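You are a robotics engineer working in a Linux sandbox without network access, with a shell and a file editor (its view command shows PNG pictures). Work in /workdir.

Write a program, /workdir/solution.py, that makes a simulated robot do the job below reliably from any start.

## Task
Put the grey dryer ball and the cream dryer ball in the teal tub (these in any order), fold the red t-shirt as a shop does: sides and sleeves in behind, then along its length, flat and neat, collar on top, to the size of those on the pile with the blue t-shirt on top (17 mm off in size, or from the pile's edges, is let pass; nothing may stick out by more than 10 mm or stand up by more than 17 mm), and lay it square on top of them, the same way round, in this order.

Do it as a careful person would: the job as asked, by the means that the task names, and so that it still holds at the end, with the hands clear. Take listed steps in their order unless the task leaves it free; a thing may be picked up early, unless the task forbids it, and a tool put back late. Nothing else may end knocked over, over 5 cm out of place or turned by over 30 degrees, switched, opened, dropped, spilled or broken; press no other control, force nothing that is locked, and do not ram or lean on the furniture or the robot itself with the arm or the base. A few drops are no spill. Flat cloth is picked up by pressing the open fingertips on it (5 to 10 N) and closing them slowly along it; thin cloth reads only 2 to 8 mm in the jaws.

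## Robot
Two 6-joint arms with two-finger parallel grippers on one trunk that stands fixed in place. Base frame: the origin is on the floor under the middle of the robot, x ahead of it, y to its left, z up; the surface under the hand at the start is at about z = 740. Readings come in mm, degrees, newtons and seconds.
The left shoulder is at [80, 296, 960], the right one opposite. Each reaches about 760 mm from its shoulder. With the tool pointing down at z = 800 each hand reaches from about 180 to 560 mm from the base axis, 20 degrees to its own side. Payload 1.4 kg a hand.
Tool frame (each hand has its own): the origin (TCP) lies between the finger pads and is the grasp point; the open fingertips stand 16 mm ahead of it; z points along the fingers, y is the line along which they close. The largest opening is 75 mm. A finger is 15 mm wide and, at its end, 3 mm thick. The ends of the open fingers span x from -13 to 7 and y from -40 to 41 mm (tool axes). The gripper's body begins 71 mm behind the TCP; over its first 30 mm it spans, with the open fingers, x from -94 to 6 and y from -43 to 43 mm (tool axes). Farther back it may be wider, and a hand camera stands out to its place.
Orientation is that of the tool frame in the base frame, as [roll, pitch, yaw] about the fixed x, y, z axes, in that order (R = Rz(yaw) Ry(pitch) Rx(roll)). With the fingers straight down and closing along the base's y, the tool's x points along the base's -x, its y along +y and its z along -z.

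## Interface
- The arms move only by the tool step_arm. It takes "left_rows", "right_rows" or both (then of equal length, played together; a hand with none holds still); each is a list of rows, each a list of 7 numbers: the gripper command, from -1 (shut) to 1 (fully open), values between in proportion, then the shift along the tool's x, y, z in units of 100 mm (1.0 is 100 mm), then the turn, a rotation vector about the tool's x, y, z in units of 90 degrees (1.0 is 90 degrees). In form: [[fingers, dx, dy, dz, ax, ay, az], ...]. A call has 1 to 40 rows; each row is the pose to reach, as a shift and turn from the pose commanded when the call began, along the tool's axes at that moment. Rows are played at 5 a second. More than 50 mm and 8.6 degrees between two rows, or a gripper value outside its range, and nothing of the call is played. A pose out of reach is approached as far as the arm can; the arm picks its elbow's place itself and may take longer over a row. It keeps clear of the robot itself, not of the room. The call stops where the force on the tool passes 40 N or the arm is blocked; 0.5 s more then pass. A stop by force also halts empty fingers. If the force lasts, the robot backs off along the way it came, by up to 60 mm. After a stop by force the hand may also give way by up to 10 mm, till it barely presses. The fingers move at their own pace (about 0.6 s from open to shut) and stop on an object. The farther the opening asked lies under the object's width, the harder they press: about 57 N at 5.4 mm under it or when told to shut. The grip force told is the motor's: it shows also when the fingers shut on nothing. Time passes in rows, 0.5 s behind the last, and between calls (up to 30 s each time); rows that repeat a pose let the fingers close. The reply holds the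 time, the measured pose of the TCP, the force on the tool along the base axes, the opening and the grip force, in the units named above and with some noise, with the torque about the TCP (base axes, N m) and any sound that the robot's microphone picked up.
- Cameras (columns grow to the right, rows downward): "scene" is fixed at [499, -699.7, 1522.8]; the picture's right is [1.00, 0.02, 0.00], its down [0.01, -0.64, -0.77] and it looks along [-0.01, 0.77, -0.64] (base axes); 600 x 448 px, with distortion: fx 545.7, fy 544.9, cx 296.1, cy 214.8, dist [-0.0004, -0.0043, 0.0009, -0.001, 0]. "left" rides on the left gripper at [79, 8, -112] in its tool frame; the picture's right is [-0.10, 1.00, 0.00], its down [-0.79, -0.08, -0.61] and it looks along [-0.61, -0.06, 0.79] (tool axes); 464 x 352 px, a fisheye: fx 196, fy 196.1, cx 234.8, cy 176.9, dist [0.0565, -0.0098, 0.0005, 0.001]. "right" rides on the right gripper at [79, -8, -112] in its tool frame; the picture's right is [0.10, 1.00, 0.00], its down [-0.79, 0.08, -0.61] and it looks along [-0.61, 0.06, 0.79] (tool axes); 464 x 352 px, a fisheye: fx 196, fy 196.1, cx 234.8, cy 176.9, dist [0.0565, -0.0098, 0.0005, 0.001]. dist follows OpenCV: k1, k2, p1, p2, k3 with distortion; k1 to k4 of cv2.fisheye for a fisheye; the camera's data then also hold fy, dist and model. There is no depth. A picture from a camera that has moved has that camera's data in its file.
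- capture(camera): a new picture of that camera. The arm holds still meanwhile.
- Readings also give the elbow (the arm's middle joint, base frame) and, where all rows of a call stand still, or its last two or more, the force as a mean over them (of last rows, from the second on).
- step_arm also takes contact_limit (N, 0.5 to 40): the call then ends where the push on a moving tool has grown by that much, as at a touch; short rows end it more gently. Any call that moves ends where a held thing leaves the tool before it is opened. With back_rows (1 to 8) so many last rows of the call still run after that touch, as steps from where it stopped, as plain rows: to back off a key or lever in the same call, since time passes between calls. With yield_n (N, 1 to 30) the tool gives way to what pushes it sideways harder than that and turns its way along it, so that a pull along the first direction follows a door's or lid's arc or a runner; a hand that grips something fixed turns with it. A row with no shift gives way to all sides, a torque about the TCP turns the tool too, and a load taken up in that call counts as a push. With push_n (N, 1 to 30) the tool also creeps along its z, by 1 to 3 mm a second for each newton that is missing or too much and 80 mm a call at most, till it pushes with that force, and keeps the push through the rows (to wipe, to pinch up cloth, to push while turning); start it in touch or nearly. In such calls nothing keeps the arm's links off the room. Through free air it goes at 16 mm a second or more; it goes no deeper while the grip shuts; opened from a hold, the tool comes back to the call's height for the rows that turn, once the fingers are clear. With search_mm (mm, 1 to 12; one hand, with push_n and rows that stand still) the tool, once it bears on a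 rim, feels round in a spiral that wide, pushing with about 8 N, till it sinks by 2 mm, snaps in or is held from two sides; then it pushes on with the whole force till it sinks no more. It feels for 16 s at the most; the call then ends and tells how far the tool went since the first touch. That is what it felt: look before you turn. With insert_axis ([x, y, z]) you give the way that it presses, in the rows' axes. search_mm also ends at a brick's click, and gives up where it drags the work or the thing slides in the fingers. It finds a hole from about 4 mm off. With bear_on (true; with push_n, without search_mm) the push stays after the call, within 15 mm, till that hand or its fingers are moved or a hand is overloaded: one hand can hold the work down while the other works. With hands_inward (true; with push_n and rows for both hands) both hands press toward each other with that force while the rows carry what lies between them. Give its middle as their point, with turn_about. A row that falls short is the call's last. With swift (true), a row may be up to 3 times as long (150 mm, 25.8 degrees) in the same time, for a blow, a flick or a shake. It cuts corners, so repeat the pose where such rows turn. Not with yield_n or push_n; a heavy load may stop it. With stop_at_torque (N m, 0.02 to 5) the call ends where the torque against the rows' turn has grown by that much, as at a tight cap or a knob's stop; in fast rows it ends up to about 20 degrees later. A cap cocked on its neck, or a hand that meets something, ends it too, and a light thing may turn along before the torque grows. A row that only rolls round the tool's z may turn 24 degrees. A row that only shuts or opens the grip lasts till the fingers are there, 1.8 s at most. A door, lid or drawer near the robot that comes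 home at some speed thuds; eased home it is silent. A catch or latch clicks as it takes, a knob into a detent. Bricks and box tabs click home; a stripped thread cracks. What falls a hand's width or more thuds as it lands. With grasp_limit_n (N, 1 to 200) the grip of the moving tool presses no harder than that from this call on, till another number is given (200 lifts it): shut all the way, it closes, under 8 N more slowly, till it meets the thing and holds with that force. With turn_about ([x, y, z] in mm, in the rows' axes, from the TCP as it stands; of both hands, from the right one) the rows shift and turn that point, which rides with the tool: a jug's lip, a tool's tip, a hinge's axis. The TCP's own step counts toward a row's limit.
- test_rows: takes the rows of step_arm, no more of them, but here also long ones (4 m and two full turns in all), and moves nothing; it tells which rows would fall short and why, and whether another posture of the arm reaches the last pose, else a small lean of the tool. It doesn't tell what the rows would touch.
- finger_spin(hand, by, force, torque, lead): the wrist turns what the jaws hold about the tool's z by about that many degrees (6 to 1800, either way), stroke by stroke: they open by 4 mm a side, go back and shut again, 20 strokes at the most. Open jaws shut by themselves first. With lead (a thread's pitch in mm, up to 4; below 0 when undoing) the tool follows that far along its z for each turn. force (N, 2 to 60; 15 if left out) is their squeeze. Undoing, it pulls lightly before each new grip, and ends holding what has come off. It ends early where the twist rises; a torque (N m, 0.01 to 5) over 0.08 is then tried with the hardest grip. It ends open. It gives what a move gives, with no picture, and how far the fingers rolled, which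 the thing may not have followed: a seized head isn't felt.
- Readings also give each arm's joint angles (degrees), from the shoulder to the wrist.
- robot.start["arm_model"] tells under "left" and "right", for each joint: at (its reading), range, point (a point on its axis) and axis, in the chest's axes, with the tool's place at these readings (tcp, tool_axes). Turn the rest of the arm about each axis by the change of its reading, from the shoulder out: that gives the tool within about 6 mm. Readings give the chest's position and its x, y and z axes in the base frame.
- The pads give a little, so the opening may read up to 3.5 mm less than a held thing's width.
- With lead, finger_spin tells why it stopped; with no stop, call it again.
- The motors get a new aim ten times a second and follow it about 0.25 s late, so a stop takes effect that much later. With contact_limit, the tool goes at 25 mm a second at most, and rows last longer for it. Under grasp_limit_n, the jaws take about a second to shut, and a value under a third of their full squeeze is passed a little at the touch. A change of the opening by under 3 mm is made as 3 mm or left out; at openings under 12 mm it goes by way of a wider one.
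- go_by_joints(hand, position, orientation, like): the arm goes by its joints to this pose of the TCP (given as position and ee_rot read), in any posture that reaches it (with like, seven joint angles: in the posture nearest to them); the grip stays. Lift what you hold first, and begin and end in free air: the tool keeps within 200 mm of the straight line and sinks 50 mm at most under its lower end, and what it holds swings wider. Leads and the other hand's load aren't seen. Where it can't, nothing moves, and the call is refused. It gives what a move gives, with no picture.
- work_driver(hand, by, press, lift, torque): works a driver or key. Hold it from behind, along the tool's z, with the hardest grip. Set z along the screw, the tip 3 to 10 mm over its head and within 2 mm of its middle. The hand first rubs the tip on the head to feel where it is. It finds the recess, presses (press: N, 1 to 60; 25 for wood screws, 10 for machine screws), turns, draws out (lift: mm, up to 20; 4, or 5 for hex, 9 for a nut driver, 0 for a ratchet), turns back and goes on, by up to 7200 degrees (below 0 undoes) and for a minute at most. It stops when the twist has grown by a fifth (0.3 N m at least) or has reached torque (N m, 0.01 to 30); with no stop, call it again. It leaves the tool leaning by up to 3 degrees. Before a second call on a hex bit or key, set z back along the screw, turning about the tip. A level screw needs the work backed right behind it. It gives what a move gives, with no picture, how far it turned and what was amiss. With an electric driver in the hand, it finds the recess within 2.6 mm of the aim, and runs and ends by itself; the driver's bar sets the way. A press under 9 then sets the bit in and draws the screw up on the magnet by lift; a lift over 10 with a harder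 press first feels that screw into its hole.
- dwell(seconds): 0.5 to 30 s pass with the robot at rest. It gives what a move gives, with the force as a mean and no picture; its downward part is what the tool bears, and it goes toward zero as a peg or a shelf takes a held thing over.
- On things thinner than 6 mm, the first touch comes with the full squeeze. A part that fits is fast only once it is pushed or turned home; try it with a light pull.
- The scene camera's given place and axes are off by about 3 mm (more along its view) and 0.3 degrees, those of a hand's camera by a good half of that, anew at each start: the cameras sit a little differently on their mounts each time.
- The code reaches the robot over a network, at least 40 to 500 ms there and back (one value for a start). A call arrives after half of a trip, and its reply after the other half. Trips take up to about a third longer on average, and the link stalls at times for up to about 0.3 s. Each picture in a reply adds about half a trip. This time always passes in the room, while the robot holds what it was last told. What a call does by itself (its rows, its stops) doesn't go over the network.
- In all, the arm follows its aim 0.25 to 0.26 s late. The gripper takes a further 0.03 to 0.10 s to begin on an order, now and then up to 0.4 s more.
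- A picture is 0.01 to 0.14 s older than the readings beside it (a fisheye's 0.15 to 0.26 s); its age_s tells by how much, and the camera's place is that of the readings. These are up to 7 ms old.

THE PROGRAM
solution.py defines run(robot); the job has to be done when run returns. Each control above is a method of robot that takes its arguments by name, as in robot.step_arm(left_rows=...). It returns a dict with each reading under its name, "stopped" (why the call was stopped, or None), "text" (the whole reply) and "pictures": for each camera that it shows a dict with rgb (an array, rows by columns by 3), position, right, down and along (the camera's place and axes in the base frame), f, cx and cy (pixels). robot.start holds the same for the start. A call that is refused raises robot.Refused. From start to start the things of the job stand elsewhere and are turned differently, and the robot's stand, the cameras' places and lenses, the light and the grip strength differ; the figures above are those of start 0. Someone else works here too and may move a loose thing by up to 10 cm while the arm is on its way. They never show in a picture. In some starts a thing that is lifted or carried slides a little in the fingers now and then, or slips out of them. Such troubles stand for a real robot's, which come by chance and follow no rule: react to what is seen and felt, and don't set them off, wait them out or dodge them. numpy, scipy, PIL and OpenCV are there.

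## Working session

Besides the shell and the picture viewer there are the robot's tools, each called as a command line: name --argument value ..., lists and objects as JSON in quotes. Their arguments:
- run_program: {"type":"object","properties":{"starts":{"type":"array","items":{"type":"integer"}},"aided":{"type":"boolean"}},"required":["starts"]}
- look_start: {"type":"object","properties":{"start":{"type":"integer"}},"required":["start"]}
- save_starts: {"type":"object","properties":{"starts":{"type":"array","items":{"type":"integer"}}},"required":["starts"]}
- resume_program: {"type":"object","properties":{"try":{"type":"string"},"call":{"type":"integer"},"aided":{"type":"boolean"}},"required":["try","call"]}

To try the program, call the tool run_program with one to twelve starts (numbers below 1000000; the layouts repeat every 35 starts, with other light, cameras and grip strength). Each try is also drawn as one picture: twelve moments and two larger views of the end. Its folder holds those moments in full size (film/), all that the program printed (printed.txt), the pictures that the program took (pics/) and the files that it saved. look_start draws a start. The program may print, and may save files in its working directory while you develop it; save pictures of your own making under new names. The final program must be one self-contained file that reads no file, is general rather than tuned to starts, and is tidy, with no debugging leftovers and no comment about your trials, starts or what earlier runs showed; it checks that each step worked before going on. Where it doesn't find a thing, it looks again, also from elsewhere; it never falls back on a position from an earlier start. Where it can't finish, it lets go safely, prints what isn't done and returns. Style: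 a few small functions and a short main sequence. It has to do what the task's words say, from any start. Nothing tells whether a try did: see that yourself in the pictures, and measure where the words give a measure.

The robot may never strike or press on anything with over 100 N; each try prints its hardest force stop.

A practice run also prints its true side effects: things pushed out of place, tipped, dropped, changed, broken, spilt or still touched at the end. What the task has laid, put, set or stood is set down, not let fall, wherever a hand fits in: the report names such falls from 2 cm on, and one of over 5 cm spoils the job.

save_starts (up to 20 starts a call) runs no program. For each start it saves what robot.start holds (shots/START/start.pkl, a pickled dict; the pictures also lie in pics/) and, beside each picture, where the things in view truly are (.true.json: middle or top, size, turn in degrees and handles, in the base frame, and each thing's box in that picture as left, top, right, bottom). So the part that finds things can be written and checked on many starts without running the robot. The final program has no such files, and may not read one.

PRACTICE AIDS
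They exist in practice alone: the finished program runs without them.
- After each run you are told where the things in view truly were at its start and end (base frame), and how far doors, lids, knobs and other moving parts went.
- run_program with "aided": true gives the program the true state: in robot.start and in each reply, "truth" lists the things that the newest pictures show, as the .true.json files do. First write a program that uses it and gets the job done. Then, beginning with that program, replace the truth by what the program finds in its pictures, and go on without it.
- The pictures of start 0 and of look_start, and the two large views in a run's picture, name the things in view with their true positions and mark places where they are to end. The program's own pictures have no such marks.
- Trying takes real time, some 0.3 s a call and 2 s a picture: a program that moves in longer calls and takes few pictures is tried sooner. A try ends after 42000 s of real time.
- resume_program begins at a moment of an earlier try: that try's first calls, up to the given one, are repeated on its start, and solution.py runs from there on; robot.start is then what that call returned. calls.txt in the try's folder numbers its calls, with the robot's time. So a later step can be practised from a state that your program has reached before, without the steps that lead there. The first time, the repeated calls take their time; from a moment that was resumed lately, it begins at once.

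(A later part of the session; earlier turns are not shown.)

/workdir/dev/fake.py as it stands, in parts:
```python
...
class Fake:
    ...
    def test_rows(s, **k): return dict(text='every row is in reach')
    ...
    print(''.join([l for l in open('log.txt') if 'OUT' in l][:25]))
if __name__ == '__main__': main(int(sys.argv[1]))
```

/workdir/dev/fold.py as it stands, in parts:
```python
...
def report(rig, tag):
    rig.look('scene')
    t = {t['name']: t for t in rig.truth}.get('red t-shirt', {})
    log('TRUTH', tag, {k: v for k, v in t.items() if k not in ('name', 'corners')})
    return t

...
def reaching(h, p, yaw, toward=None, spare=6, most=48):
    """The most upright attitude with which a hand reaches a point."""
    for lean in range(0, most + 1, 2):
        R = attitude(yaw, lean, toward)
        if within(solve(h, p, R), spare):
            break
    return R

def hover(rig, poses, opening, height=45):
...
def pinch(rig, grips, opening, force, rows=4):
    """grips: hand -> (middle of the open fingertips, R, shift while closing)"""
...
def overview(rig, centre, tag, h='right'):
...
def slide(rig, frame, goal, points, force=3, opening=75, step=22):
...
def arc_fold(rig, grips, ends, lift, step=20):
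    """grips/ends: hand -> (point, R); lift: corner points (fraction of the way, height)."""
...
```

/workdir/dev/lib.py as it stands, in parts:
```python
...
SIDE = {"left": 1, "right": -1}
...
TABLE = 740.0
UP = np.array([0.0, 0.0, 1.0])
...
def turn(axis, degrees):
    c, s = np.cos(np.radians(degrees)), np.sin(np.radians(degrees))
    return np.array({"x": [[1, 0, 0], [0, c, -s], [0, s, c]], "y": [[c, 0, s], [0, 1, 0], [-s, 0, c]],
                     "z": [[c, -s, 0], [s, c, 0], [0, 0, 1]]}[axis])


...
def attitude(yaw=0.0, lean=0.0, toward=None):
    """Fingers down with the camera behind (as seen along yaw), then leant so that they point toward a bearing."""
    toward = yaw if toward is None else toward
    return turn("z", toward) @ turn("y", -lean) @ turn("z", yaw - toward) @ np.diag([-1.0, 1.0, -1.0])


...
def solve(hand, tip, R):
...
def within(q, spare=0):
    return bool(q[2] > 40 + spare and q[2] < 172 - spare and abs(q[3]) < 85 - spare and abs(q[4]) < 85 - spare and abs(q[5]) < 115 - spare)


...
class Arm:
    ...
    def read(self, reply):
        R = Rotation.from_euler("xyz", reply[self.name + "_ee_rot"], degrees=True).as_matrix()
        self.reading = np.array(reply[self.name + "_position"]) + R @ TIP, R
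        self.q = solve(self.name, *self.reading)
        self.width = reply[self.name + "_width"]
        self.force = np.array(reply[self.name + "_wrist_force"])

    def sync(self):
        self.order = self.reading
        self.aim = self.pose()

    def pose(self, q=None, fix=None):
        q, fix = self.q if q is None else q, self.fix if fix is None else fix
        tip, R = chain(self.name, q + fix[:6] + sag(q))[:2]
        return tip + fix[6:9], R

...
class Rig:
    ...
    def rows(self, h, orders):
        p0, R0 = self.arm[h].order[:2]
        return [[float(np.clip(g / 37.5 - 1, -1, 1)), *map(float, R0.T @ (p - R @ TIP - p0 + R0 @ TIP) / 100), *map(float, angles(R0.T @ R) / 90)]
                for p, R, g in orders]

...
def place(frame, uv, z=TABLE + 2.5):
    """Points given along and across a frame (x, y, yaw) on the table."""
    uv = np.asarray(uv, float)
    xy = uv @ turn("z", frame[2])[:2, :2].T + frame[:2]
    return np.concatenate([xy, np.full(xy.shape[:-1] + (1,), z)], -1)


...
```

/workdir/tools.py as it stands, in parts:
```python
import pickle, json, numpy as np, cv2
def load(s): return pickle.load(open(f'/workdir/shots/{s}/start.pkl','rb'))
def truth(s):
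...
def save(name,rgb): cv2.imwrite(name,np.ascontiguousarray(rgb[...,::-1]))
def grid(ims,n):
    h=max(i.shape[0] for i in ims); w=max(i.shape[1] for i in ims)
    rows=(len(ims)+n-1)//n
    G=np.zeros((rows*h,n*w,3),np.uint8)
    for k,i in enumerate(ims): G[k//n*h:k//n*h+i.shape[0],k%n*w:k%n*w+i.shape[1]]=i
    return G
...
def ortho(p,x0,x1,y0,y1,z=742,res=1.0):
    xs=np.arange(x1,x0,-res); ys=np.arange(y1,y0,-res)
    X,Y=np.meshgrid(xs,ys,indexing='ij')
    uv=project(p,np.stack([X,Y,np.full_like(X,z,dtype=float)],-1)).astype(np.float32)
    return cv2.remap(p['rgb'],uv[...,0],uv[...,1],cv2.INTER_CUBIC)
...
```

run_program --starts '[22,21,27,30,7,34]' --aided true

```text
start 22: the program ran to its end; ended at 127 s after 80 calls; force stops 0; side effects: none; picture: runs/007_start22/film.png
truly, at the start (base frame, mm): grey dryer ball middle [432.0, 159.0, 764.0], turned -87.0 degrees; teal tub top [470.0, 280.0, 744.0], turned -90.0 degrees; cream dryer ball middle [599.0, -388.0, 764.0], turned -55.0 degrees; red t-shirt middle [456.0, -70.0, 742.0], its own corners (two of the hem, then the upper outer ends) [[224.0, -237.0, 742.0], [225.0, 96.0, 742.0], [571.0, 182.0, 743.0], [571.0, -323.0, 743.0]], the middle of its top edge [659.0, -70.0, 742.0], 100% lying open; folded blue t-shirt middle [328.0, -426.0, 771.0], turned -89.0 degrees; folded yellow t-shirt middle [327.0, -423.0, 750.0], turned -92.0 degrees; teal tub middle [470.0, 280.0, 762.0], turned -90.0 degrees
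truly, at the end (base frame, mm): grey dryer ball middle [433.0, 162.0, 765.0], turned -84.0 degrees; teal tub top [470.0, 280.0, 744.0], turned -90.0 degrees; cream dryer ball middle [599.0, -388.0, 764.0], turned -55.0 degrees; red t-shirt middle [455.0, 56.0, 747.0], its own corners (two of the hem, then the upper outer ends) [[225.0, 6.0, 748.0], [237.0, 100.0, 757.0], [564.0, 34.0, 755.0], [566.0, 105.0, 759.0]], the middle of its top edge [654.0, 38.0, 742.0], 56% lying open; folded blue t-shirt middle [328.0, -426.0, 771.0], turned -89.0 degrees; folded yellow t-shirt middle [327.0, -423.0, 750.0], turned -92.0 degrees; teal tub middle [470.0, 280.0, 762.0], turned -90.0 degrees

start 21: the program ran to its end; ended at 123 s after 80 calls; force stops 0; side effects: none; picture: runs/007_start21/film.png
truly, at the start (base frame, mm): grey dryer ball middle [367.0, 169.0, 764.0], turned -113.0 degrees; teal tub top [470.0, 280.0, 744.0], turned -90.0 degrees; cream dryer ball middle [394.0, -300.0, 764.0], turned -102.0 degrees; red t-shirt middle [456.0, -70.0, 742.0], its own corners (two of the hem, then the upper outer ends) [[224.0, -237.0, 742.0], [225.0, 96.0, 742.0], [571.0, 182.0, 743.0], [571.0, -323.0, 743.0]], the middle of its top edge [659.0, -70.0, 742.0], 100% lying open; teal tub middle [470.0, 280.0, 762.0], turned -90.0 degrees
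truly, at the end (base frame, mm): grey dryer ball middle [367.0, 169.0, 764.0], turned -113.0 degrees; teal tub top [470.0, 280.0, 744.0], turned -90.0 degrees; cream dryer ball middle [394.0, -300.0, 764.0], turned -102.0 degrees; red t-shirt middle [454.0, 21.0, 745.0], its own corners (two of the hem, then the upper outer ends) [[228.0, -109.0, 742.0], [229.0, 77.0, 750.0], [559.0, -17.0, 759.0], [562.0, -75.0, 758.0]], the middle of its top edge [654.0, 45.0, 742.0], 73% lying open; folded blue t-shirt middle [327.0, -479.0, 771.0], turned -89.0 degrees; folded yellow t-shirt middle [326.0, -476.0, 750.0], turned -92.0 degrees; teal tub middle [470.0, 280.0, 762.0], turned -90.0 degrees

start 27: the program ran to its end; ended at 116 s after 80 calls; force stops 0; side effects: none; picture: runs/007_start27/film.png
truly, at the start (base frame, mm): grey dryer ball middle [372.0, 171.0, 764.0], turned -69.0 degrees; teal tub top [470.0, 280.0, 744.0], turned -90.0 degrees; cream dryer ball middle [623.0, -522.0, 764.0], turned 90.0 degrees; red t-shirt middle [456.0, -70.0, 742.0], its own corners (two of the hem, then the upper outer ends) [[224.0, -237.0, 742.0], [225.0, 96.0, 742.0], [571.0, 182.0, 743.0], [571.0, -323.0, 743.0]], the middle of its top edge [659.0, -70.0, 742.0], 100% lying open; folded blue t-shirt middle [333.0, -407.0, 771.0], turned -90.0 degrees; folded yellow t-shirt middle [331.0, -404.0, 750.0], turned -92.0 degrees; teal tub middle [470.0, 280.0, 762.0], turned -90.0 degrees
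truly, at the end (base frame, mm): grey dryer ball middle [372.0, 171.0, 764.0], turned -69.0 degrees; teal tub top [470.0, 280.0, 744.0], turned -90.0 degrees; cream dryer ball middle [623.0, -522.0, 764.0], turned 90.0 degrees; red t-shirt middle [454.0, 53.0, 747.0], its own corners (two of the hem, then the upper outer ends) [[233.0, 10.0, 760.0], [231.0, 87.0, 750.0], [560.0, 14.0, 757.0], [555.0, 106.0, 766.0]], the middle of its top edge [653.0, 49.0, 742.0], 55% lying open; folded blue t-shirt middle [333.0, -407.0, 771.0], turned -90.0 degrees; folded yellow t-shirt middle [331.0, -404.0, 750.0], turned -92.0 degrees; teal tub middle [470.0, 280.0, 762.0], turned -90.0 degrees

start 30: the program ran to its end; ended at 114 s after 80 calls; force stops 0; side effects: none; picture: runs/007_start30/film.png
truly, at the start (base frame, mm): grey dryer ball middle [345.0, 143.0, 764.0], turned -103.0 degrees; teal tub top [470.0, 280.0, 744.0], turned -90.0 degrees; cream dryer ball middle [627.0, -351.0, 764.0], turned -172.0 degrees; red t-shirt middle [456.0, -70.0, 742.0], its own corners (two of the hem, then the upper outer ends) [[224.0, -237.0, 742.0], [225.0, 96.0, 742.0], [571.0, 182.0, 743.0], [571.0, -323.0, 743.0]], the middle of its top edge [659.0, -70.0, 742.0], 100% lying open; teal tub middle [470.0, 280.0, 762.0], turned -90.0 degrees; folded blue t-shirt middle [335.0, -468.0, 771.0], turned -88.0 degrees; folded yellow t-shirt middle [334.0, -464.0, 750.0], turned -90.0 degrees
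truly, at the end (base frame, mm): grey dryer ball middle [346.0, 159.0, 765.0], turned -98.0 degrees; teal tub top [470.0, 280.0, 744.0], turned -90.0 degrees; cream dryer ball middle [627.0, -351.0, 764.0], turned -172.0 degrees; red t-shirt middle [454.0, 56.0, 746.0], its own corners (two of the hem, then the upper outer ends) [[232.0, 14.0, 752.0], [238.0, 109.0, 754.0], [565.0, 44.0, 753.0], [561.0, 73.0, 761.0]], the middle of its top edge [652.0, 49.0, 742.0], 61% lying open; folded blue t-shirt middle [335.0, -468.0, 771.0], turned -88.0 degrees; folded yellow t-shirt middle [334.0, -464.0, 750.0], turned -90.0 degrees; teal tub middle [470.0, 280.0, 762.0], turned -90.0 degrees

start 7: the program ran to its end; ended at 116 s after 80 calls; force stops 0; side effects: none; picture: runs/007_start7/film.png
truly, at the start (base frame, mm): grey dryer ball middle [384.0, 302.0, 764.0], turned -61.0 degrees; teal tub top [470.0, 430.0, 744.0], turned -90.0 degrees; cream dryer ball middle [579.0, -287.0, 764.0], turned 124.0 degrees; red t-shirt middle [456.0, 80.0, 742.0], its own corners (two of the hem, then the upper outer ends) [[224.0, -87.0, 742.0], [225.0, 246.0, 742.0], [571.0, 332.0, 743.0], [571.0, -173.0, 743.0]], the middle of its top edge [659.0, 80.0, 742.0], 100% lying open; folded blue t-shirt middle [334.0, -280.0, 771.0], turned -91.0 degrees; folded yellow t-shirt middle [333.0, -278.0, 750.0], turned -93.0 degrees; teal tub middle [470.0, 430.0, 762.0], turned -90.0 degrees
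truly, at the end (base frame, mm): grey dryer ball middle [384.0, 302.0, 764.0], turned -61.0 degrees; teal tub top [470.0, 430.0, 744.0], turned -90.0 degrees; cream dryer ball middle [579.0, -287.0, 764.0], turned 124.0 degrees; red t-shirt middle [458.0, -50.0, 747.0], its own corners (two of the hem, then the upper outer ends) [[231.0, -83.0, 756.0], [237.0, -38.0, 754.0], [568.0, -112.0, 766.0], [564.0, 29.0, 752.0]], the middle of its top edge [659.0, -41.0, 742.0], 49% lying open; folded blue t-shirt middle [334.0, -280.0, 771.0], turned -91.0 degrees; folded yellow t-shirt middle [333.0, -278.0, 750.0], turned -93.0 degrees; teal tub middle [470.0, 430.0, 762.0], turned -90.0 degrees

start 34: the program ran to its end; ended at 128 s after 80 calls; force stops 0; side effects: none; picture: runs/007_start34/film.png
truly, at the start (base frame, mm): grey dryer ball middle [381.0, 307.0, 764.0], turned -101.0 degrees; teal tub top [470.0, 430.0, 744.0], turned -90.0 degrees; cream dryer ball middle [596.0, -221.0, 764.0], turned -157.0 degrees; red t-shirt middle [456.0, 80.0, 742.0], its own corners (two of the hem, then the upper outer ends) [[224.0, -87.0, 742.0], [225.0, 246.0, 742.0], [571.0, 332.0, 743.0], [571.0, -173.0, 743.0]], the middle of its top edge [659.0, 80.0, 742.0], 100% lying open; folded blue t-shirt middle [340.0, -261.0, 771.0], turned -90.0 degrees; folded yellow t-shirt middle [338.0, -259.0, 750.0], turned -92.0 degrees; teal tub middle [470.0, 430.0, 762.0], turned -90.0 degrees
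truly, at the end (base frame, mm): grey dryer ball middle [381.0, 307.0, 764.0], turned -101.0 degrees; teal tub top [470.0, 430.0, 744.0], turned -90.0 degrees; cream dryer ball middle [596.0, -221.0, 764.0], turned -157.0 degrees; red t-shirt middle [456.0, -77.0, 746.0], its own corners (two of the hem, then the upper outer ends) [[228.0, -167.0, 742.0], [233.0, 31.0, 747.0], [566.0, -117.0, 753.0], [578.0, -251.0, 741.0]], the middle of its top edge [657.0, -54.0, 742.0], 65% lying open; folded blue t-shirt middle [340.0, -261.0, 771.0], turned -90.0 degrees; teal tub middle [470.0, 430.0, 762.0], turned -90.0 degrees; folded yellow t-shirt middle [338.0, -259.0, 750.0], turned -92.0 degrees
```

```bash
cd /workdir && cat > dev/tops.py <<'E'
import sys, glob, pickle; sys.path.insert(0,'/workdir')
from tools import *
def top(f, box, res=1.6, z=748):
    p=pickle.load(open(f,'rb')); p['right'],p['down'],p['along']=p['axes']
    im=ortho(p,*box,z=z,res=res)
    return im
if __name__=='__main__':
    run,tags=sys.argv[1],sys.argv[2]
    box=[int(v) for v in sys.argv[3].split(',')] if len(sys.argv)>3 else (190,700,-340,340)
    ims=[]
    dirs=sorted(glob.glob(f'/workdir/runs/{run}*'))
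    for t in tags:
        for d in dirs:
            try: im=top(f'{d}/top_{t}.pkl',box,res=(box[3]-box[2])/ (1900//min(len(dirs),6)))
            except FileNotFoundError: im=np.zeros((10,10,3),np.uint8)
            cv2.putText(im,d.split('start')[-1]+t,(5,15),0,.5,(255,255,0),1); ims.append(im)
    save('/workdir/v/a.png',grid(ims,min(len(dirs),6)))
E
python3 dev/tops.py 007 abc 190,700,-260,260; grep -h "TEXT" runs/007*/log.txt | cut -c1-220 | head -20; grep -v " go " runs/007_start27/log.txt | cut -c1-200
```

```text
  TEXT close ["right hand out of reach, approached as far as the arm can: row 3 (row 3: the arm would meet the robot's body; short by 4.0 mm and 0.0 degrees)"]
  TEXT fold ["right hand out of reach, approached as far as the arm can: row 6 (row 6: the arm would meet the robot's body; short by 1.0 mm and 5.0 degrees)"]
  TEXT close ["left hand out of reach, approached as far as the arm can: row 3 (row 3: the arm would meet the robot's body; short by 4.0 mm and 0.0 degrees)"]
  TEXT fold ["left hand out of reach, approached as far as the arm can: row 6 (row 6: the arm would meet the robot's body; short by 1.0 mm and 5.0 degrees)"]
  TEXT fold ['stopped in row 3 (right hand): the held thing left the tool; the commanded pose is now the measured one']
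  TEXT close ["right hand out of reach, approached as far as the arm can: row 3 (row 3: the arm would meet the robot's body; short by 7.0 mm and 1.0 degrees)"]
  TEXT fold ["right hand out of reach, approached as far as the arm can: row 6 (row 6: the arm would meet the robot's body; short by 4.0 mm and 7.0 degrees)"]
  TEXT fold ["right hand out of reach, approached as far as the arm can: row 5 (row 5: the arm would meet the robot's body; short by 9.0 mm and 0.0 degrees)"]
  TEXT fold ["right hand out of reach, approached as far as the arm can: row 1 (row 1: the arm would meet the robot's body; short by 13.0 mm and 2.0 degrees)"]
  TEXT close ["left hand out of reach, approached as far as the arm can: row 3 (row 3: the arm would meet the robot's body; short by 7.0 mm and 1.0 degrees)"]
  TEXT fold ["left hand out of reach, approached as far as the arm can: row 5 (row 5: the arm would meet the robot's body; short by 1.0 mm and 5.0 degrees)"]
  TEXT close ["right hand out of reach, approached as far as the arm can: row 3 (row 3: the arm would meet the robot's body; short by 5.0 mm and 1.0 degrees)"]
  TEXT fold ["right hand out of reach, approached as far as the arm can: row 6 (row 6: the arm would meet the robot's body; short by 2.0 mm and 5.0 degrees)"]
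  TEXT close ["left hand out of reach, approached as far as the arm can: row 3 (row 3: the arm would meet the robot's body; short by 5.0 mm and 1.0 degrees)"]
  TEXT fold ["left hand out of reach, approached as far as the arm can: row 6 (row 6: the arm would meet the robot's body; short by 2.0 mm and 7.0 degrees)"]
  TEXT close ["right hand out of reach, approached as far as the arm can: row 3 (row 3: the arm would meet the robot's body; short by 7.0 mm and 1.0 degrees)"]
  TEXT fold ["right hand out of reach, approached as far as the arm can: row 5 (row 5: the arm would meet the robot's body; short by 1.0 mm and 4.0 degrees)"]
  TEXT fold ["right hand out of reach, approached as far as the arm can: row 6 (row 6: the arm would meet the robot's body; short by 18.0 mm and 1.0 degrees)"]
  TEXT fold ["right hand out of reach, approached as far as the arm can: row 1 (row 1: the arm would meet the robot's body; short by 14.0 mm and 1.0 degrees)"]
  TEXT fold ["left hand out of reach, approached as far as the arm can: row 4 (row 4: the arm would meet the robot's body; short by 3.0 mm and 0.0 degrees)"]
[2.4|5]  l at [268.3 449.8 958.8] err [-1.7 -0.2 -1.2] rot [ 0.1  0.4 -0. ] F [-4.2 -4.2 -2.8] w 75.2
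[2.4|5]  r at [ 270.5 -450.7  959.3] err [ 0.5 -0.7 -0.7] rot [-0.2  0.1 -0.1] F [ 0.4 -0.2  2.3] w 75.2
cal left [246, 143, 173, 146, 197, 167, 216, 63] [ 1.1  0.2 -0.1  1.5 -0.9 -3.5  7.5 -2.9 -2.3  1.4  1.  -1.2 -0.1 -0.6 -0.1] home [ 1.5 -3.7 -1.6] cost 32.6
cal right [208, 213, 142, 118, 143, 193, 153, 110] [-0.6  0.5  0.4  0.8  0.2  0.3  8.1  3.6  1.5 -0.9 -1.  -0.7  0.1 -0.5  0.1] home [ 2.4  1.9 -1. ] cost 52.6
FIX {'left': [1.123, 0.249, -0.12, 1.483, -0.883, -3.525, 7.502, -2.922, -2.308, 1.38, 0.972, -1.186, -0.111, -0.572, -0.059], 'right': [-0.596, 0.498, 0.362, 0.824, 0.158, 0.341, 8.095, 3.599, 1.532,
[48.5|118] hover l at [561.3 179.5 789.2] err [-0.2 -1.   3.2] rot [-0.4  0.  -0. ] F [0.8 0.4 1.1] w 30.0
[48.5|118] hover r at [238.   87.8 787.4] err [0.5 0.8 1.4] rot [ 0.  -0.5 -0.2] F [-0.1 -2.7  1.7] w 30.4
[49.3|120] down l at [561.  180.7 755. ] err [-0.5  0.2  2. ] rot [-0.4  0.2  0.1] F [ 5.8 -1.9  1. ] w 30.0
[49.3|120] down r at [236.8  86.2 753.1] err [-0.7 -0.8  0.1] rot [-0.3 -0.3 -0.2] F [-0.6 -1.2  2.6] w 30.4
  TEXT close ["right hand out of reach, approached as far as the arm can: row 3 (row 3: the arm would meet the robot's body; short by 5.0 mm and 1.0 degrees)"]
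  TEXT fold ["right hand out of reach, approached as far as the arm can: row 6 (row 6: the arm would meet the robot's body; short by 2.0 mm and 5.0 degrees)"]
[54.2|300] fold l at [557.2 -15.3 853. ] err [-1.  -0.6  5.8] rot [-0.1 -0.4 -0. ] F [-4.   3.4  2.2] w 1.6
[54.2|300] fold r at [240.5 -11.4 764.9] err [ 2.3 -1.6 -0.6] rot [-0.3 -0.7 -0.2] F [0.2 1.2 1.7] w 2.0
[56.1|347] fold l at [ 560.7 -106.4  778.2] err [ 2.6 -2.   9.7] rot [-0.4 -0.8  0.2] F [-8.9  8.3  1.2] w 1.6
[56.1|347] fold r at [239.  -61.6 824.4] err [ 0.8 -1.8 -1.1] rot [-0.2 -0.6 -0.1] F [ 1.3  1.6 -1.9] w 22.0
[58.0|373] fold l at [ 557.  -113.3  802.4] err [-1.2 -2.9 -1.1] rot [-0.1 -0.1  0. ] F [-0.2  0.5 -0.4] w 21.6
[58.0|373] fold r at [ 270.  -161.5  867.8] err [ 1.9 -1.7  2.2] rot [ 0.3 -0.5  0. ] F [-2.8  0.2 -0.4] w 22.0
[62.9|385] park l at [267.7 445.6 956.6] err [-2.3 -4.4 -3.4] rot [-1.2 -1.   0.2] F [-4.5 -3.3 -3.5] w 75.2
[62.9|385] park r at [ 271.4 -450.3  956.5] err [ 1.4 -0.3 -3.5] rot [ 0.9 -0.4  0.2] F [-1.7  2.2 -2.1] w 75.2
TRUTH a {'centre': [452.0, -94.0, 744.0], 'top_z': 761.0, 'own_corners': [[220.0, -231.0, 742.0], [227.0, -22.0, 750.0], [563.0, -118.0, 755.0], [568.0, -316.0, 742.0]], 'lies_open': 0.81, 'neck': [65
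frame [218.8 -65.1   0.4]
[74.5|414] hover l at [520.4 -18.2 797.3] err [ 2.  -5.1 11.3] rot [-0.9 -1.1  0.2] F [-1.8  1.6  2.5] w 75.2
[74.5|414] hover r at [ 350.1 -173.4  788. ] err [0.7 0.8 2. ] rot [ 0.9 -0.5  0.2] F [-0.8 -1.   2.1] w 75.2
[77.9|466] slide l at [523.3 115.9 788.8] err [-0.7 -4.1  2.8] rot [-0.6 -0.6  0.1] F [-0.4  0.3 -2.6] w 75.2
[77.9|466] slide r at [354.7 -40.7 786.6] err [ 0.7 -0.7  0.6] rot [ 0.3 -0.  -0. ] F [-2.2 -1.7 -1.6] w 75.2
[80.9|473] park l at [267.8 446.2 956. ] err [-2.2 -3.8 -4. ] rot [-0.9 -1.1  0.2] F [-2.8 -3.1 -1.5] w 75.2
[80.9|473] park r at [ 268.5 -452.8  957.7] err [-1.5 -2.8 -2.3] rot [ 0.2 -0.   0.1] F [-3.6  2.5 -3.3] w 75.2
TRUTH b {'centre': [454.0, 28.0, 744.0], 'top_z': 760.0, 'own_corners': [[231.0, -97.0, 742.0], [231.0, 85.0, 750.0], [562.0, 8.0, 755.0], [558.0, -193.0, 742.0]], 'lies_open': 0.76, 'neck': [654.0, 5
frame [224.4  69.   -1.6]
[92.6|504] hover r at [ 557.  -190.8  790.1] err [2.8 0.7 4.1] rot [ 0.7 -0.6 -0.2] F [ 0.8 -0.6  1.8] w 30.0
[92.6|504] hover l at [236.5 -93.6 790.7] err [ 3.6 -4.8  4.7] rot [-0.8 -1.5  0.3] F [-0.6  0.4  1.7] w 30.0
[93.4|506] down r at [ 556.5 -190.5  755.8] err [2.4 0.9 2.8] rot [ 0.7 -0.5 -0.2] F [2.9 0.3 1.4] w 30.0
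[93.4|506] down l at [235.6 -92.6 755.9] err [ 2.7 -3.8  2.9] rot [-0.4 -1.3  0.3] F [-2.   2.3  1.4] w 30.0
  TEXT close ["left hand out of reach, approached as far as the arm can: row 3 (row 3: the arm would meet the robot's body; short by 5.0 mm and 1.0 degrees)"]
  TEXT fold ["left hand out of reach, approached as far as the arm can: row 6 (row 6: the arm would meet the robot's body; short by 2.0 mm and 7.0 degrees)"]
[98.3|641] fold r at [556.2   3.3 853.5] err [-0.8  0.3  6.3] rot [ 0.  -0.3 -0.3] F [-5.7 -3.2  0.9] w 1.6
[98.3|641] fold l at [241.6   5.  765.9] err [2.6 1.  0.3] rot [-0.1 -0.6 -0.2] F [ 0.3 -0.9  1.8] w 1.6
[100.2|696] fold r at [562.   92.9 777.6] err [2.5 0.3 9.1] rot [ 0.1 -0.7 -0.4] F [-9.1 -8.9  0.8] w 1.6
[100.2|696] fold l at [241.7  56.3 824.5] err [ 1.2  2.3 -1. ] rot [-0.1 -0.3 -0. ] F [-0.4 -1.4 -3.4] w 21.6
[103.0|746] fold r at [558.2  98.6 798.1] err [-1.4  0.1 -5.4] rot [-1.   0.3  0.1] F [ 2.6  3.2 -1.6] w 21.6
[103.0|746] fold l at [273.3 155.3 864.8] err [ 0.   1.3 -0.8] rot [-0.8 -0.5 -0.2] F [-1.  -1.  -0.3] w 21.6
[107.7|758] park l at [272.8 452.7 955.5] err [ 2.8  2.7 -4.5] rot [-1.2 -0.6 -0. ] F [-3.1 -1.2 -0.8] w 74.8
[107.7|758] park r at [ 268.3 -446.   961. ] err [-1.7  4.   1. ] rot [ 0.4 -0.7  0.1] F [-2.1  2.3 -1. ] w 74.8
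TRUTH c {'centre': [454.0, 53.0, 747.0], 'top_z': 766.0, 'own_corners': [[233.0, 10.0, 760.0], [231.0, 87.0, 750.0], [560.0, 14.0, 757.0], [555.0, 106.0, 766.0]], 'lies_open': 0.55, 'neck': [653.0, 49
```

View /workdir/v/a.png

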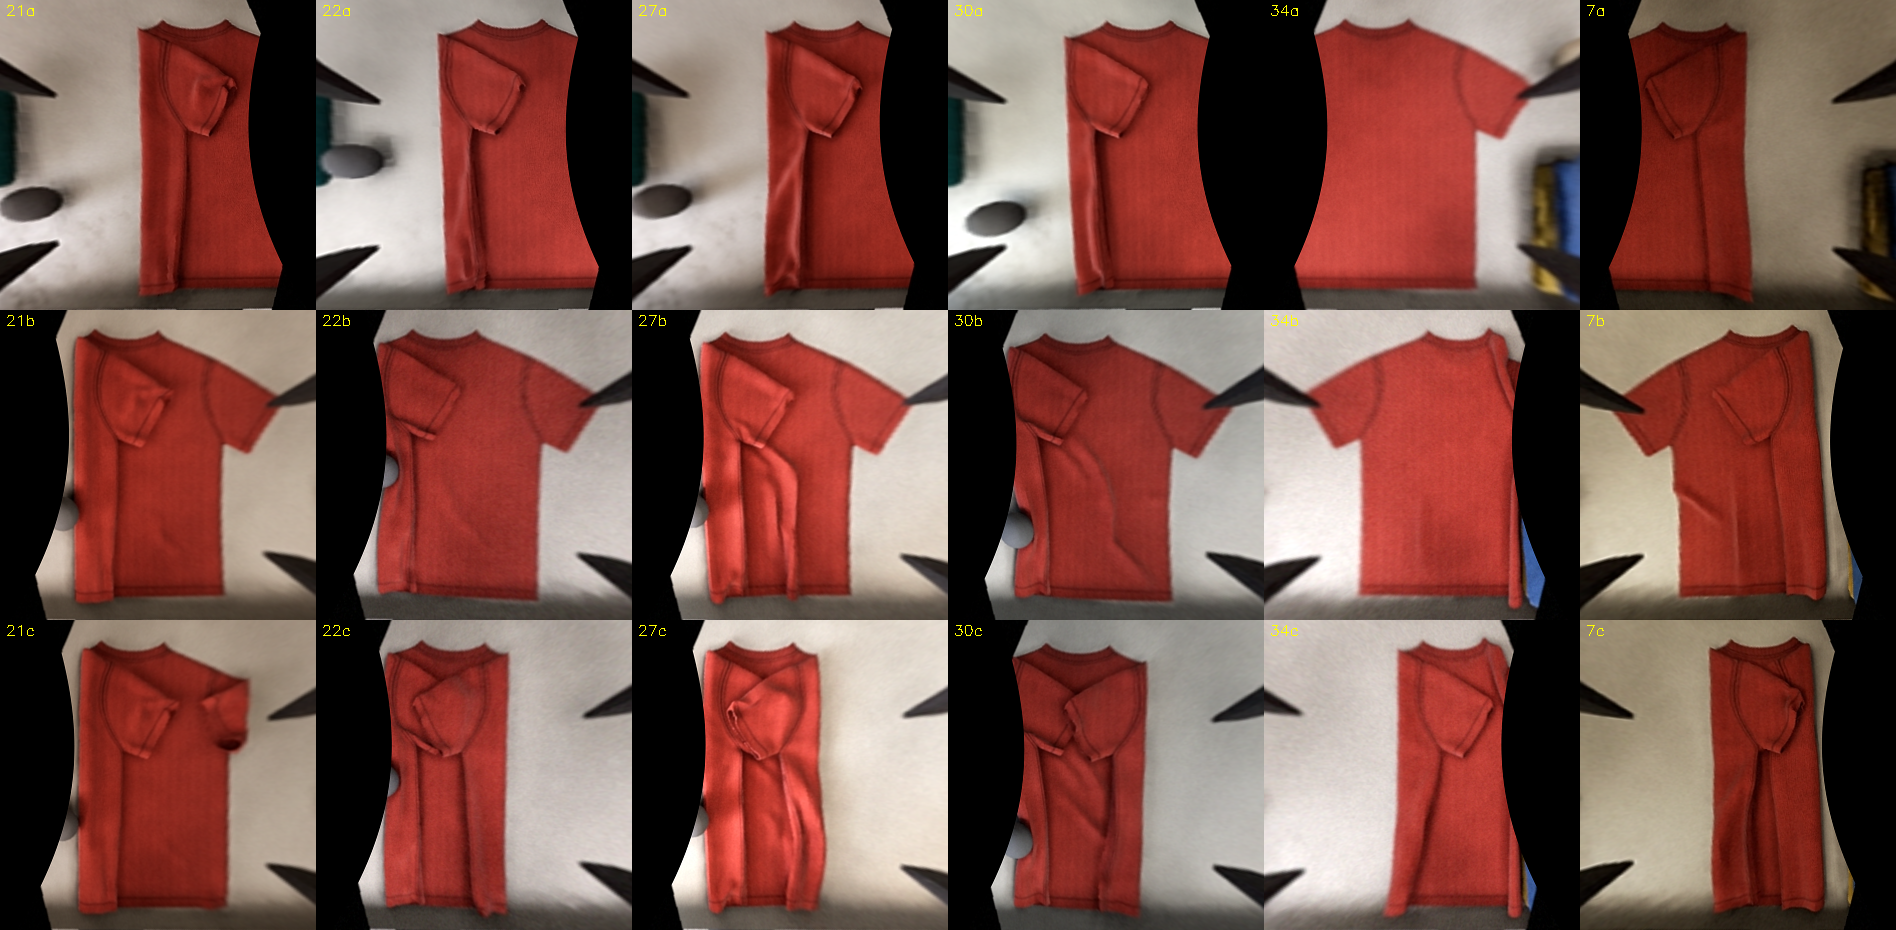

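```bash
cd /workdir && grep FIX runs/007_start7/log.txt > tmp/fix7.txt; tail -3 runs/007_start7/calls.txt; grep "TRUTH c" runs/007_start7/log.txt; python3 - <<'E'
fix=open('/workdir/tmp/fix7.txt').read()[4:].strip()
open('/workdir/dev/fix7.py','w').write(f'''
def resumed(robot):
    rig = Rig(robot)
    for h, v in {fix}.items():
        rig.arm[h].fix = np.array(v); rig.arm[h].sync()
    return rig
''')
E
cat > dev/e6.py <<'E'
def probe(rig):
    import re
    rng = np.random.default_rng(0); data = []
    a = rig.arm['right']; p0, R0 = a.order
    while len(data) < 140:
        yaw, lean, toward = rng.uniform(-60, 100), rng.uniform(0, 35), rng.uniform(-180, 180)
        R = attitude(yaw, lean, toward)
        y, z = rng.uniform(-200, 60), rng.uniform(715, 830)
        down = len(data) % 3 == 0
        x = rng.uniform(190, 250)
        pts = [np.array([x, y, v]) for v in np.linspace(830, 700, 39)] if down else [np.array([v, y, z]) for v in np.linspace(320, 168, 39)]
        if not all(within(solve('right', p, R), 2) for p in pts): continue
        path = [(np.array([330, y, 860]), attitude(), 30)] + [(p, R, 30) for p in pts]
        t = rig.robot.test_rows(right_rows=rig.rows('right', path))['text']
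        data.append((R, pts, t))
    pickle.dump(data, open('probe.pkl', 'wb'))

def run(robot):
    rig = resumed(robot)
    probe(rig)
    frame = np.array([228., -44, 0.5])
    grips, ends = {}, {}
    for h, s in SIDE.items():
        d = turn('z', frame[2] + 45 * s)[:, 0]
        p = place(frame, [428, s * 93], TABLE + 1) + d * (5 - 17)
        grips[h] = p, reaching(h, p + 45 * UP, frame[2] - 45 * s), -d * 17
    hover(rig, {h: g[:2] for h, g in grips.items()}, 34)
    pinch(rig, grips, 34, 5)
    for h, s in SIDE.items():
        p = np.array([*rig.arm[h].pose()[0][:2], TABLE + 1])
        grips[h] = p, grips[h][1]
        ends[h] = p - turn('z', frame[2])[:, 0] * 372, attitude(frame[2] + 10 * s, 5)
    arc_fold(rig, grips, ends, [(.47, 168), (.53, 168)])
    overview(rig, (340, -44), 'a')
E
cat dev/lib.py dev/fold.py dev/fix7.py dev/e6.py > solution.py; python3 dev/fake.py 7
```

```text
78 112.4 s step_arm
79 112.5 s capture
80 116.2 s step_arm
TRUTH c {'centre': [458.0, -50.0, 747.0], 'top_z': 766.0, 'own_corners': [[231.0, -83.0, 756.0], [237.0, -38.0, 754.0], [568.0, -112.0, 766.0], [564.0, 29.0, 752.0]], 'lies_open': 0.49, 'neck': [659.0, -41.0, 742.0]}
close: [(14.0, 136, 'cam', 'cam'), (15.3, 120, 'cam', 'cam'), (15.9, 122, 'cam', 'cam')]
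time 27.89999999999995
  OUT OF RANGE right [ 648.2 -124.9  831. ] [ 18.9  70.9  28.1  51.6  -2.8 -24. ]
  OUT OF RANGE right [ 648.2 -124.9  816. ] [ 17.   70.5  32.1  48.1   3.7 -24. ]
  OUT OF RANGE right [ 648.2 -124.9  801. ] [ 15.1  71.6  33.4  45.9  10.2 -24.1]
  OUT OF RANGE right [ 648.2 -124.9  786. ] [ 13.3  74.   32.4  45.   16.7 -24.1]
  OUT OF RANGE right [ 648.2 -124.9  753. ] [ 13.3  76.4  35.2  39.8  16.7 -24.1]
  OUT OF RANGE right [ 648.2 -124.9  745. ] [ 13.3  77.2  35.4  38.8  16.7 -24.1]
  OUT OF RANGE right [ 648.2 -124.9  741. ] [ 13.3  77.6  35.4  38.4  16.7 -24.1]
  OUT OF RANGE right [ 648.2 -124.9  741. ] [ 13.3  77.6  35.4  38.4  16.7 -24.1]
```

```bash
cd /workdir && python3 - <<'E'
s=open('dev/e6.py').read()
s=s.replace("""    frame = np.array([228., -44, 0.5])
""","""    frame = np.array([228., -44, 0.5])
    goal = np.array([188., -24, 0])
    slide(rig, frame, goal, {'left': (130, 70), 'right': (130, -70)}, opening=20)
    n = report(rig, 'slid')['neck']
    frame = np.array([n[0] - 433, n[1] - 3, 0])
""").replace("(340, -44)","(300, -24)").replace("attitude(frame[2] + 10 * s, 5)","attitude(frame[2] + 5 * s, 0)")
open('dev/e6.py','w').write(s)
E
cat dev/lib.py dev/fold.py dev/fix7.py dev/e6.py > solution.py; python3 dev/fake.py 7
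```

```text
close: [(1.6, 127, 'fore', 'wrist'), (2.2, 92, 'fore', 'fore'), (3.5, 92, 'fore', 'fore'), (4.1, 93, 'fore', 'fore'), (4.7, 94, 'fore', 'fore'), (6.0, 128, 'hand', 'hand'), (20.3, 136, 'cam', 'cam'), (20.9, 136, 'cam', 'cam')]
time 32.69999999999994
  OUT OF RANGE left [645.5 161.5 831. ] [ -9.   69.8  29.9  54.1 -20.4  26.2]
  OUT OF RANGE left [645.5 161.5 808.5] [ -9.   69.4  35.8  48.5 -20.4  26.2]
  OUT OF RANGE right [645.5  -7.5 831. ] [ 23.6  74.3  26.2  40.3  13.3 -12.7]
  OUT OF RANGE right [645.5  -7.5 808.5] [ 23.6  74.3  31.3  35.2  13.3 -12.7]
  OUT OF RANGE right [645.5  -7.5 786. ] [ 23.6  75.6  33.8  31.4  13.3 -12.7]
  OUT OF RANGE right [645.5  -7.5 753. ] [ 23.6  78.8  34.8  27.2  13.3 -12.7]
  OUT OF RANGE right [645.5  -7.5 745. ] [ 23.6  79.8  34.6  26.4  13.3 -12.7]
  OUT OF RANGE right [645.5  -7.5 741. ] [ 23.6  80.4  34.4  26.   13.3 -12.7]
  OUT OF RANGE right [645.5  -7.5 741. ] [ 23.6  80.4  34.4  26.   13.3 -12.7]
```

resume_program --try "007_start7" --call 80 --aided true

```text
start 7: the program ran to its end; ended at 154 s after 162 calls; force stops 0; side effects: none; picture: runs/008_start7/film.png
truly, at the start (base frame, mm): grey dryer ball middle [384.0, 302.0, 764.0], turned -61.0 degrees; teal tub top [470.0, 430.0, 744.0], turned -90.0 degrees; cream dryer ball middle [579.0, -287.0, 764.0], turned 124.0 degrees; red t-shirt middle [456.0, 80.0, 742.0], its own corners (two of the hem, then the upper outer ends) [[224.0, -87.0, 742.0], [225.0, 246.0, 742.0], [571.0, 332.0, 743.0], [571.0, -173.0, 743.0]], the middle of its top edge [659.0, 80.0, 742.0], 100% lying open; folded blue t-shirt middle [334.0, -280.0, 771.0], turned -91.0 degrees; folded yellow t-shirt middle [333.0, -278.0, 750.0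], turned -93.0 degrees; teal tub middle [470.0, 430.0, 762.0], turned -90.0 degrees
truly, at the end (base frame, mm): grey dryer ball middle [384.0, 302.0, 764.0], turned -61.0 degrees; teal tub top [470.0, 430.0, 744.0], turned -90.0 degrees; cream dryer ball middle [579.0, -287.0, 764.0], turned 124.0 degrees; red t-shirt middle [337.0, -47.0, 753.0], its own corners (two of the hem, then the upper outer ends) [[223.0, -91.0, 756.0], [223.0, -40.0, 754.0], [348.0, -21.0, 749.0], [315.0, 17.0, 758.0]], the middle of its top edge [247.0, -42.0, 752.0], 26% lying open; folded blue t-shirt middle [334.0, -280.0, 771.0], turned -91.0 degrees; folded yellow t-shirt middle [333.0, -278.0, 750.0], turned -93.0 degrees; teal tub middle [470.0, 430.0, 762.0], turned -90.0 degrees
```

```bash
cd /workdir; cut -c1-230 runs/008_start7/log.txt | grep -v OUT; python3 - <<'E'
import sys,glob; sys.path.insert(0,'dev'); from tops import *
d='runs/008_start7'
f=sorted(glob.glob(d+'/pics/*.png')); print([x[-14:] for x in f])
ims=[cv2.imread(x)[...,::-1] for x in f]
ims=[cv2.resize(i[60:380,90:520],(602,448)) if i.shape[1]==600 else i for i in ims][-9:]
ims.append(top(d+'/top_a.pkl',(150,500,-200,160),res=.8,z=755))
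save('v/a.png',grid(ims[:3]+ims[3:7]+ims[8:],3))
E
```

```text
  TEXT hover ['left hand out of reach, approached as far as the arm can: row 12 (row 12: the arm would meet the other arm; short by 33.0 mm and 5.0 degrees)']
  TEXT slide ['left hand out of reach, approached as far as the arm can: row 1 (row 1: the arm would meet the other arm; short by 27.0 mm and 0.0 degrees)']
TRUTH slid {'centre': [458.0, -50.0, 747.0], 'top_z': 766.0, 'own_corners': [[231.0, -83.0, 756.0], [237.0, -38.0, 754.0], [568.0, -112.0, 766.0], [564.0, 29.0, 752.0]], 'lies_open': 0.49, 'neck': [659.0, -41.0, 742.0]}
[129.9|128] hover l at [647.7  40.1 785.2] err [ 2.2 -0.4 -0.8] rot [ 0.6 -0.2 -0.3] F [-9.   2.5  1.3] w 35.2
[129.9|128] hover r at [ 651.5 -127.5  786.9] err [6.  1.  0.9] rot [-0.6 -1.2 -0.1] F [3.6 1.5 1.5] w 34.2
[130.7|136] down l at [646.9  40.3 755.4] err [ 1.3 -0.2  2.4] rot [ 0.5 -0.4 -0.3] F [-8.6  2.6  2.5] w 35.2
[130.7|136] down r at [ 648.1 -129.   746.2] err [ 2.6 -0.5 -6.8] rot [-0.6 -0.6 -0.1] F [-2.8 -1.2  2.3] w 34.2
[133.0|203] close l at [637.4  26.5 746.4] err [ 3.9 -2.   5.4] rot [-0.4 -0.5 -0.3] F [5.9 0.4 5.2] w 2.6
[133.0|203] close r at [ 638.2 -114.3  743.9] err [4.8 2.2 2.9] rot [ 0.8 -0.7  0.1] F [ 4.6 -0.4  5.8] w 1.9
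[135.6|272] arc l at [522.   25.7 848.9] err [-0.8 -0.8 -4.3] rot [ 0.2  0.2 -0.7] F [ 8.3 -4.7 -0.2] w 2.2
[135.6|272] arc r at [ 524.7 -112.5  847. ] err [ 1.1  1.7 -6.2] rot [0.  0.1 0.6] F [ 8.2  2.1 -0.7] w 1.6
[137.0|305] arc l at [466.7  26.8 901.4] err [ 1.2  0.3 -4.9] rot [ 0.1  0.2 -0.8] F [-1.6  1.9 -2.4] w 2.2
[137.0|305] arc r at [ 463. -114.  899.] err [-3.3  0.2 -7.4] rot [-0.3  0.4  0.2] F [-1.9 -1.8 -1.5] w 1.6
[138.8|344] arc l at [372.8  25.9 848.7] err [ 2.4 -0.6 -2. ] rot [ 0.  -0.2 -0.7] F [ 6.3 -4.1  0.6] w 2.2
[138.8|344] arc r at [ 371.8 -115.8  844.4] err [ 0.6 -1.5 -6.2] rot [0.1 0.1 0.3] F [ 4.5  1.7 -0.6] w 1.6
[140.9|394] arc l at [271.9  23.7 762.4] err [ 6.5 -2.8 -0.6] rot [-0.6 -1.4 -0.4] F [ 1.2 -0.3  2.9] w 2.2
[140.9|394] arc r at [ 271.2 -111.4  760. ] err [ 5.   2.9 -3. ] rot [ 0.2 -1.1 -0. ] F [ 0.9 -0.5  2. ] w 1.6
[142.9|443] release l at [242.   27.8 817.2] err [ 1.6  1.3 -5.8] rot [0.6 0.2 0. ] F [-1.1  1.2 -2.9] w 22.4
[142.9|443] release r at [ 242.9 -116.1  815.8] err [ 1.7 -1.8 -7.2] rot [-0.7  0.3  0.1] F [-0.1 -1.1 -2.1] w 21.8
[145.9|462] park l at [271.2 448.9 959.6] err [ 1.2 -1.1 -0.4] rot [ 0.3  0.5 -0.4] F [-4.9 -3.9 -3.1] w 74.9
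[145.9|462] park r at [ 272.  -448.2  952.7] err [ 2.   1.8 -7.3] rot [-0.5  0.2 -0.1] F [-2.7  1.5 -0.6] w 74.9
TRUTH a {'centre': [337.0, -47.0, 753.0], 'top_z': 791.0, 'own_corners': [[223.0, -91.0, 756.0], [223.0, -40.0, 754.0], [348.0, -21.0, 749.0], [315.0, 17.0, 758.0]], 'lies_open': 0.26, 'neck': [247.0, -42.0, 752.0]}
[149.7|472] go r at [280.8 -37.3 920.9] err [ 0.8 -3.3 -9.1] rot [-0.8  0.1 -0.2] F [-3.9 -3.2 -0.8] w 74.9
[153.6|481] go r at [ 272.1 -444.9  954.8] err [ 2.1  5.1 -5.2] rot [0.2 0.2 0. ] F [-4.   3.3 -2.1] w 74.9
['/243_scene.png', 's/247_left.png', '/248_right.png', '/251_scene.png', '/253_scene.png', '/255_scene.png', '/257_scene.png', '/260_scene.png', '/262_right.png']
```

View /workdir/v/a.png

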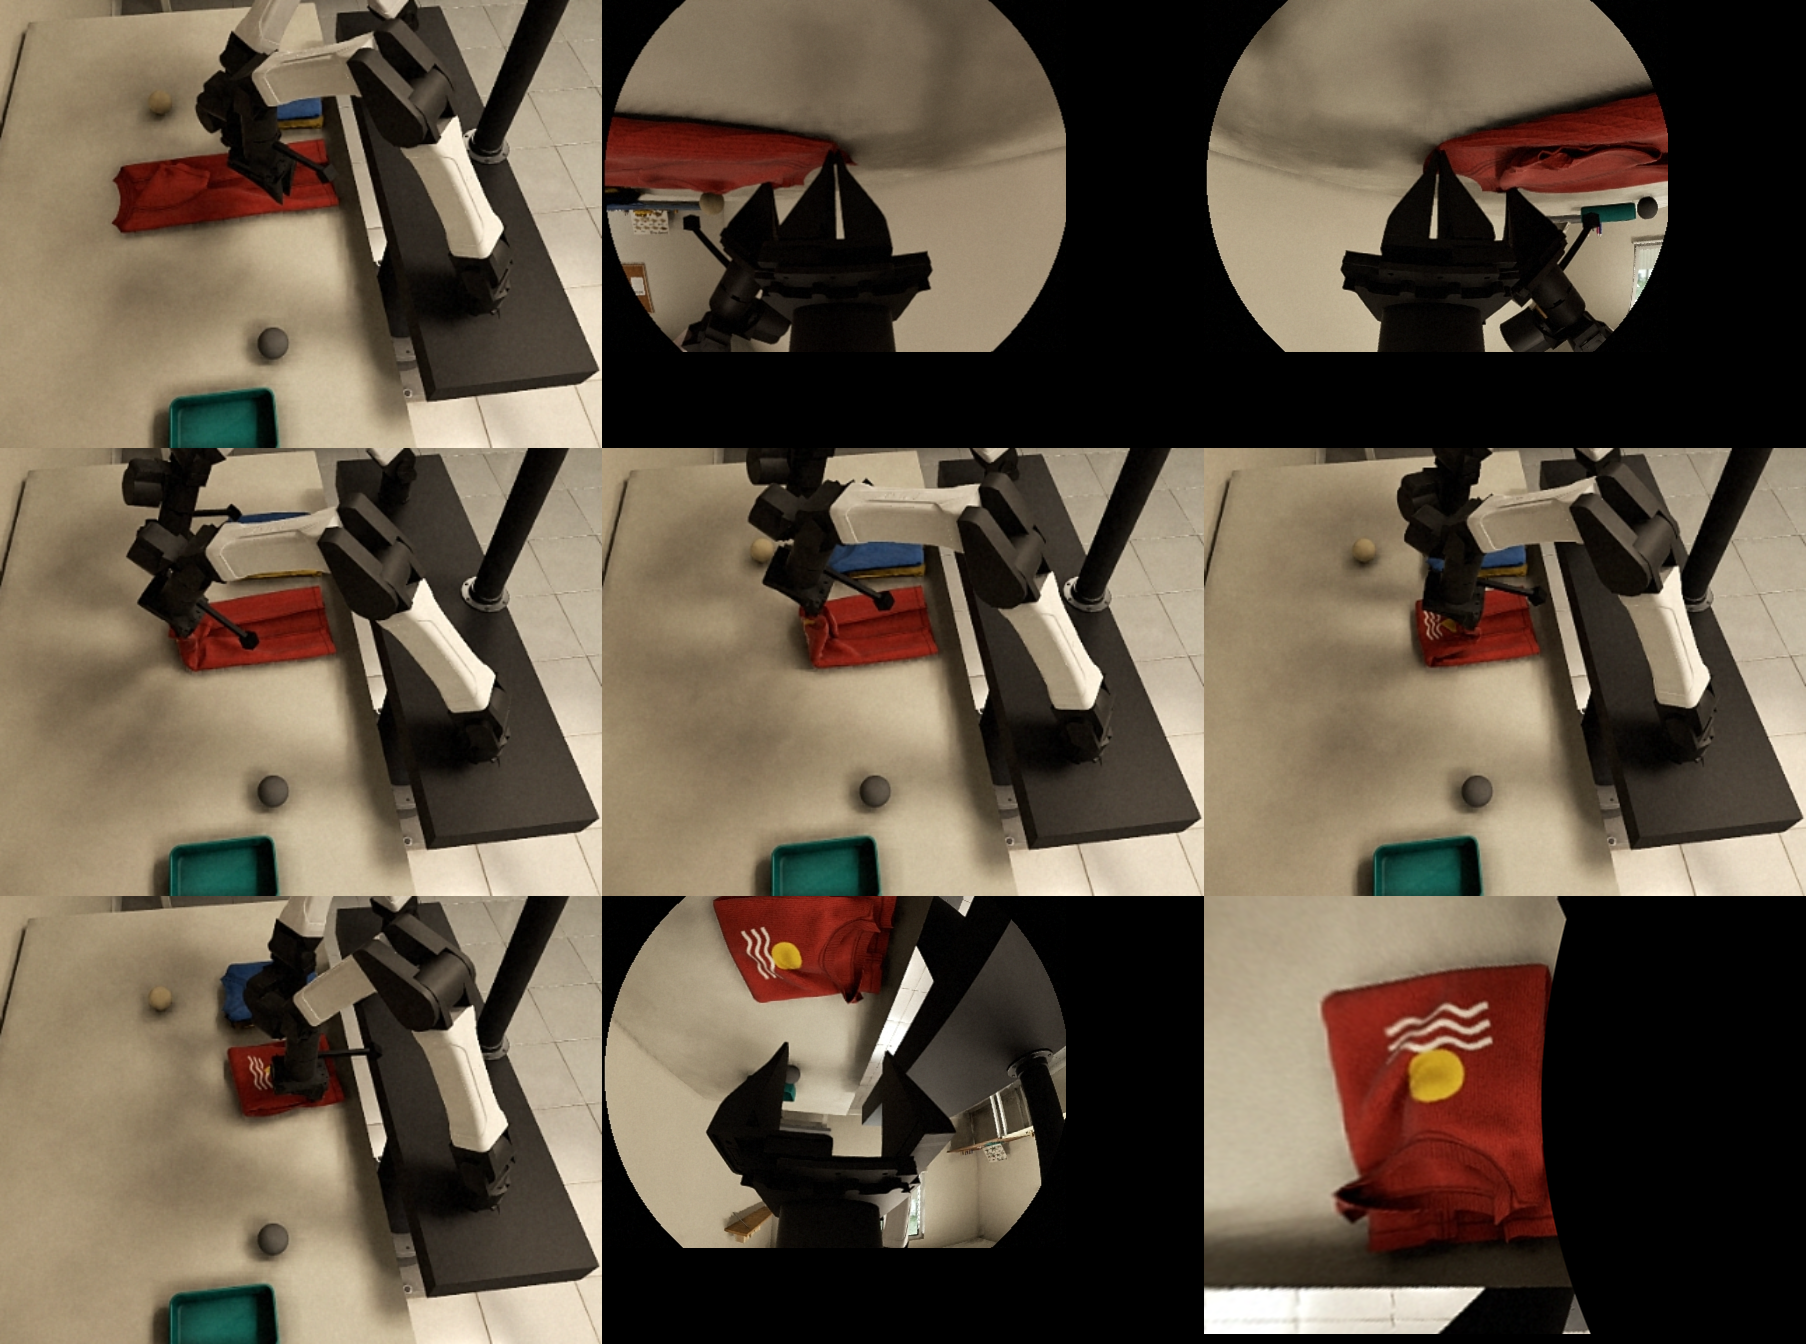

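```bash
cd /workdir && python3 - <<'E'
import sys,glob; sys.path.insert(0,'dev'); from tops import *
d='runs/008_start7'
f=sorted(glob.glob(d+'/pics/*.png'))
ims=[cv2.resize(cv2.imread(x)[...,::-1][150:290,170:370],None,fx=3,fy=3,interpolation=cv2.INTER_CUBIC) for x in f[3:8]]
ims.append(cv2.resize(cv2.imread(f[8])[...,::-1][0:140,100:300],None,fx=3,fy=3,interpolation=cv2.INTER_CUBIC))
save('v/a.png',grid(ims,3))
import re
D=pickle.load(open(d+'/probe.pkl','rb'))
out=[]
for R,pts,t in D:
    m=re.search(r'\(row (\d+): ([^;]*)',t)
    out.append((R,pts,int(m.group(1)) if m else None,m.group(2) if m else t))
import collections; print(collections.Counter(o[3][:40] for o in out))
pickle.dump(out,open('tmp/probe.pkl','wb'))
E
```

```text
Counter({"the arm would meet the robot's body": 122, 'every row is in reach': 18})
```

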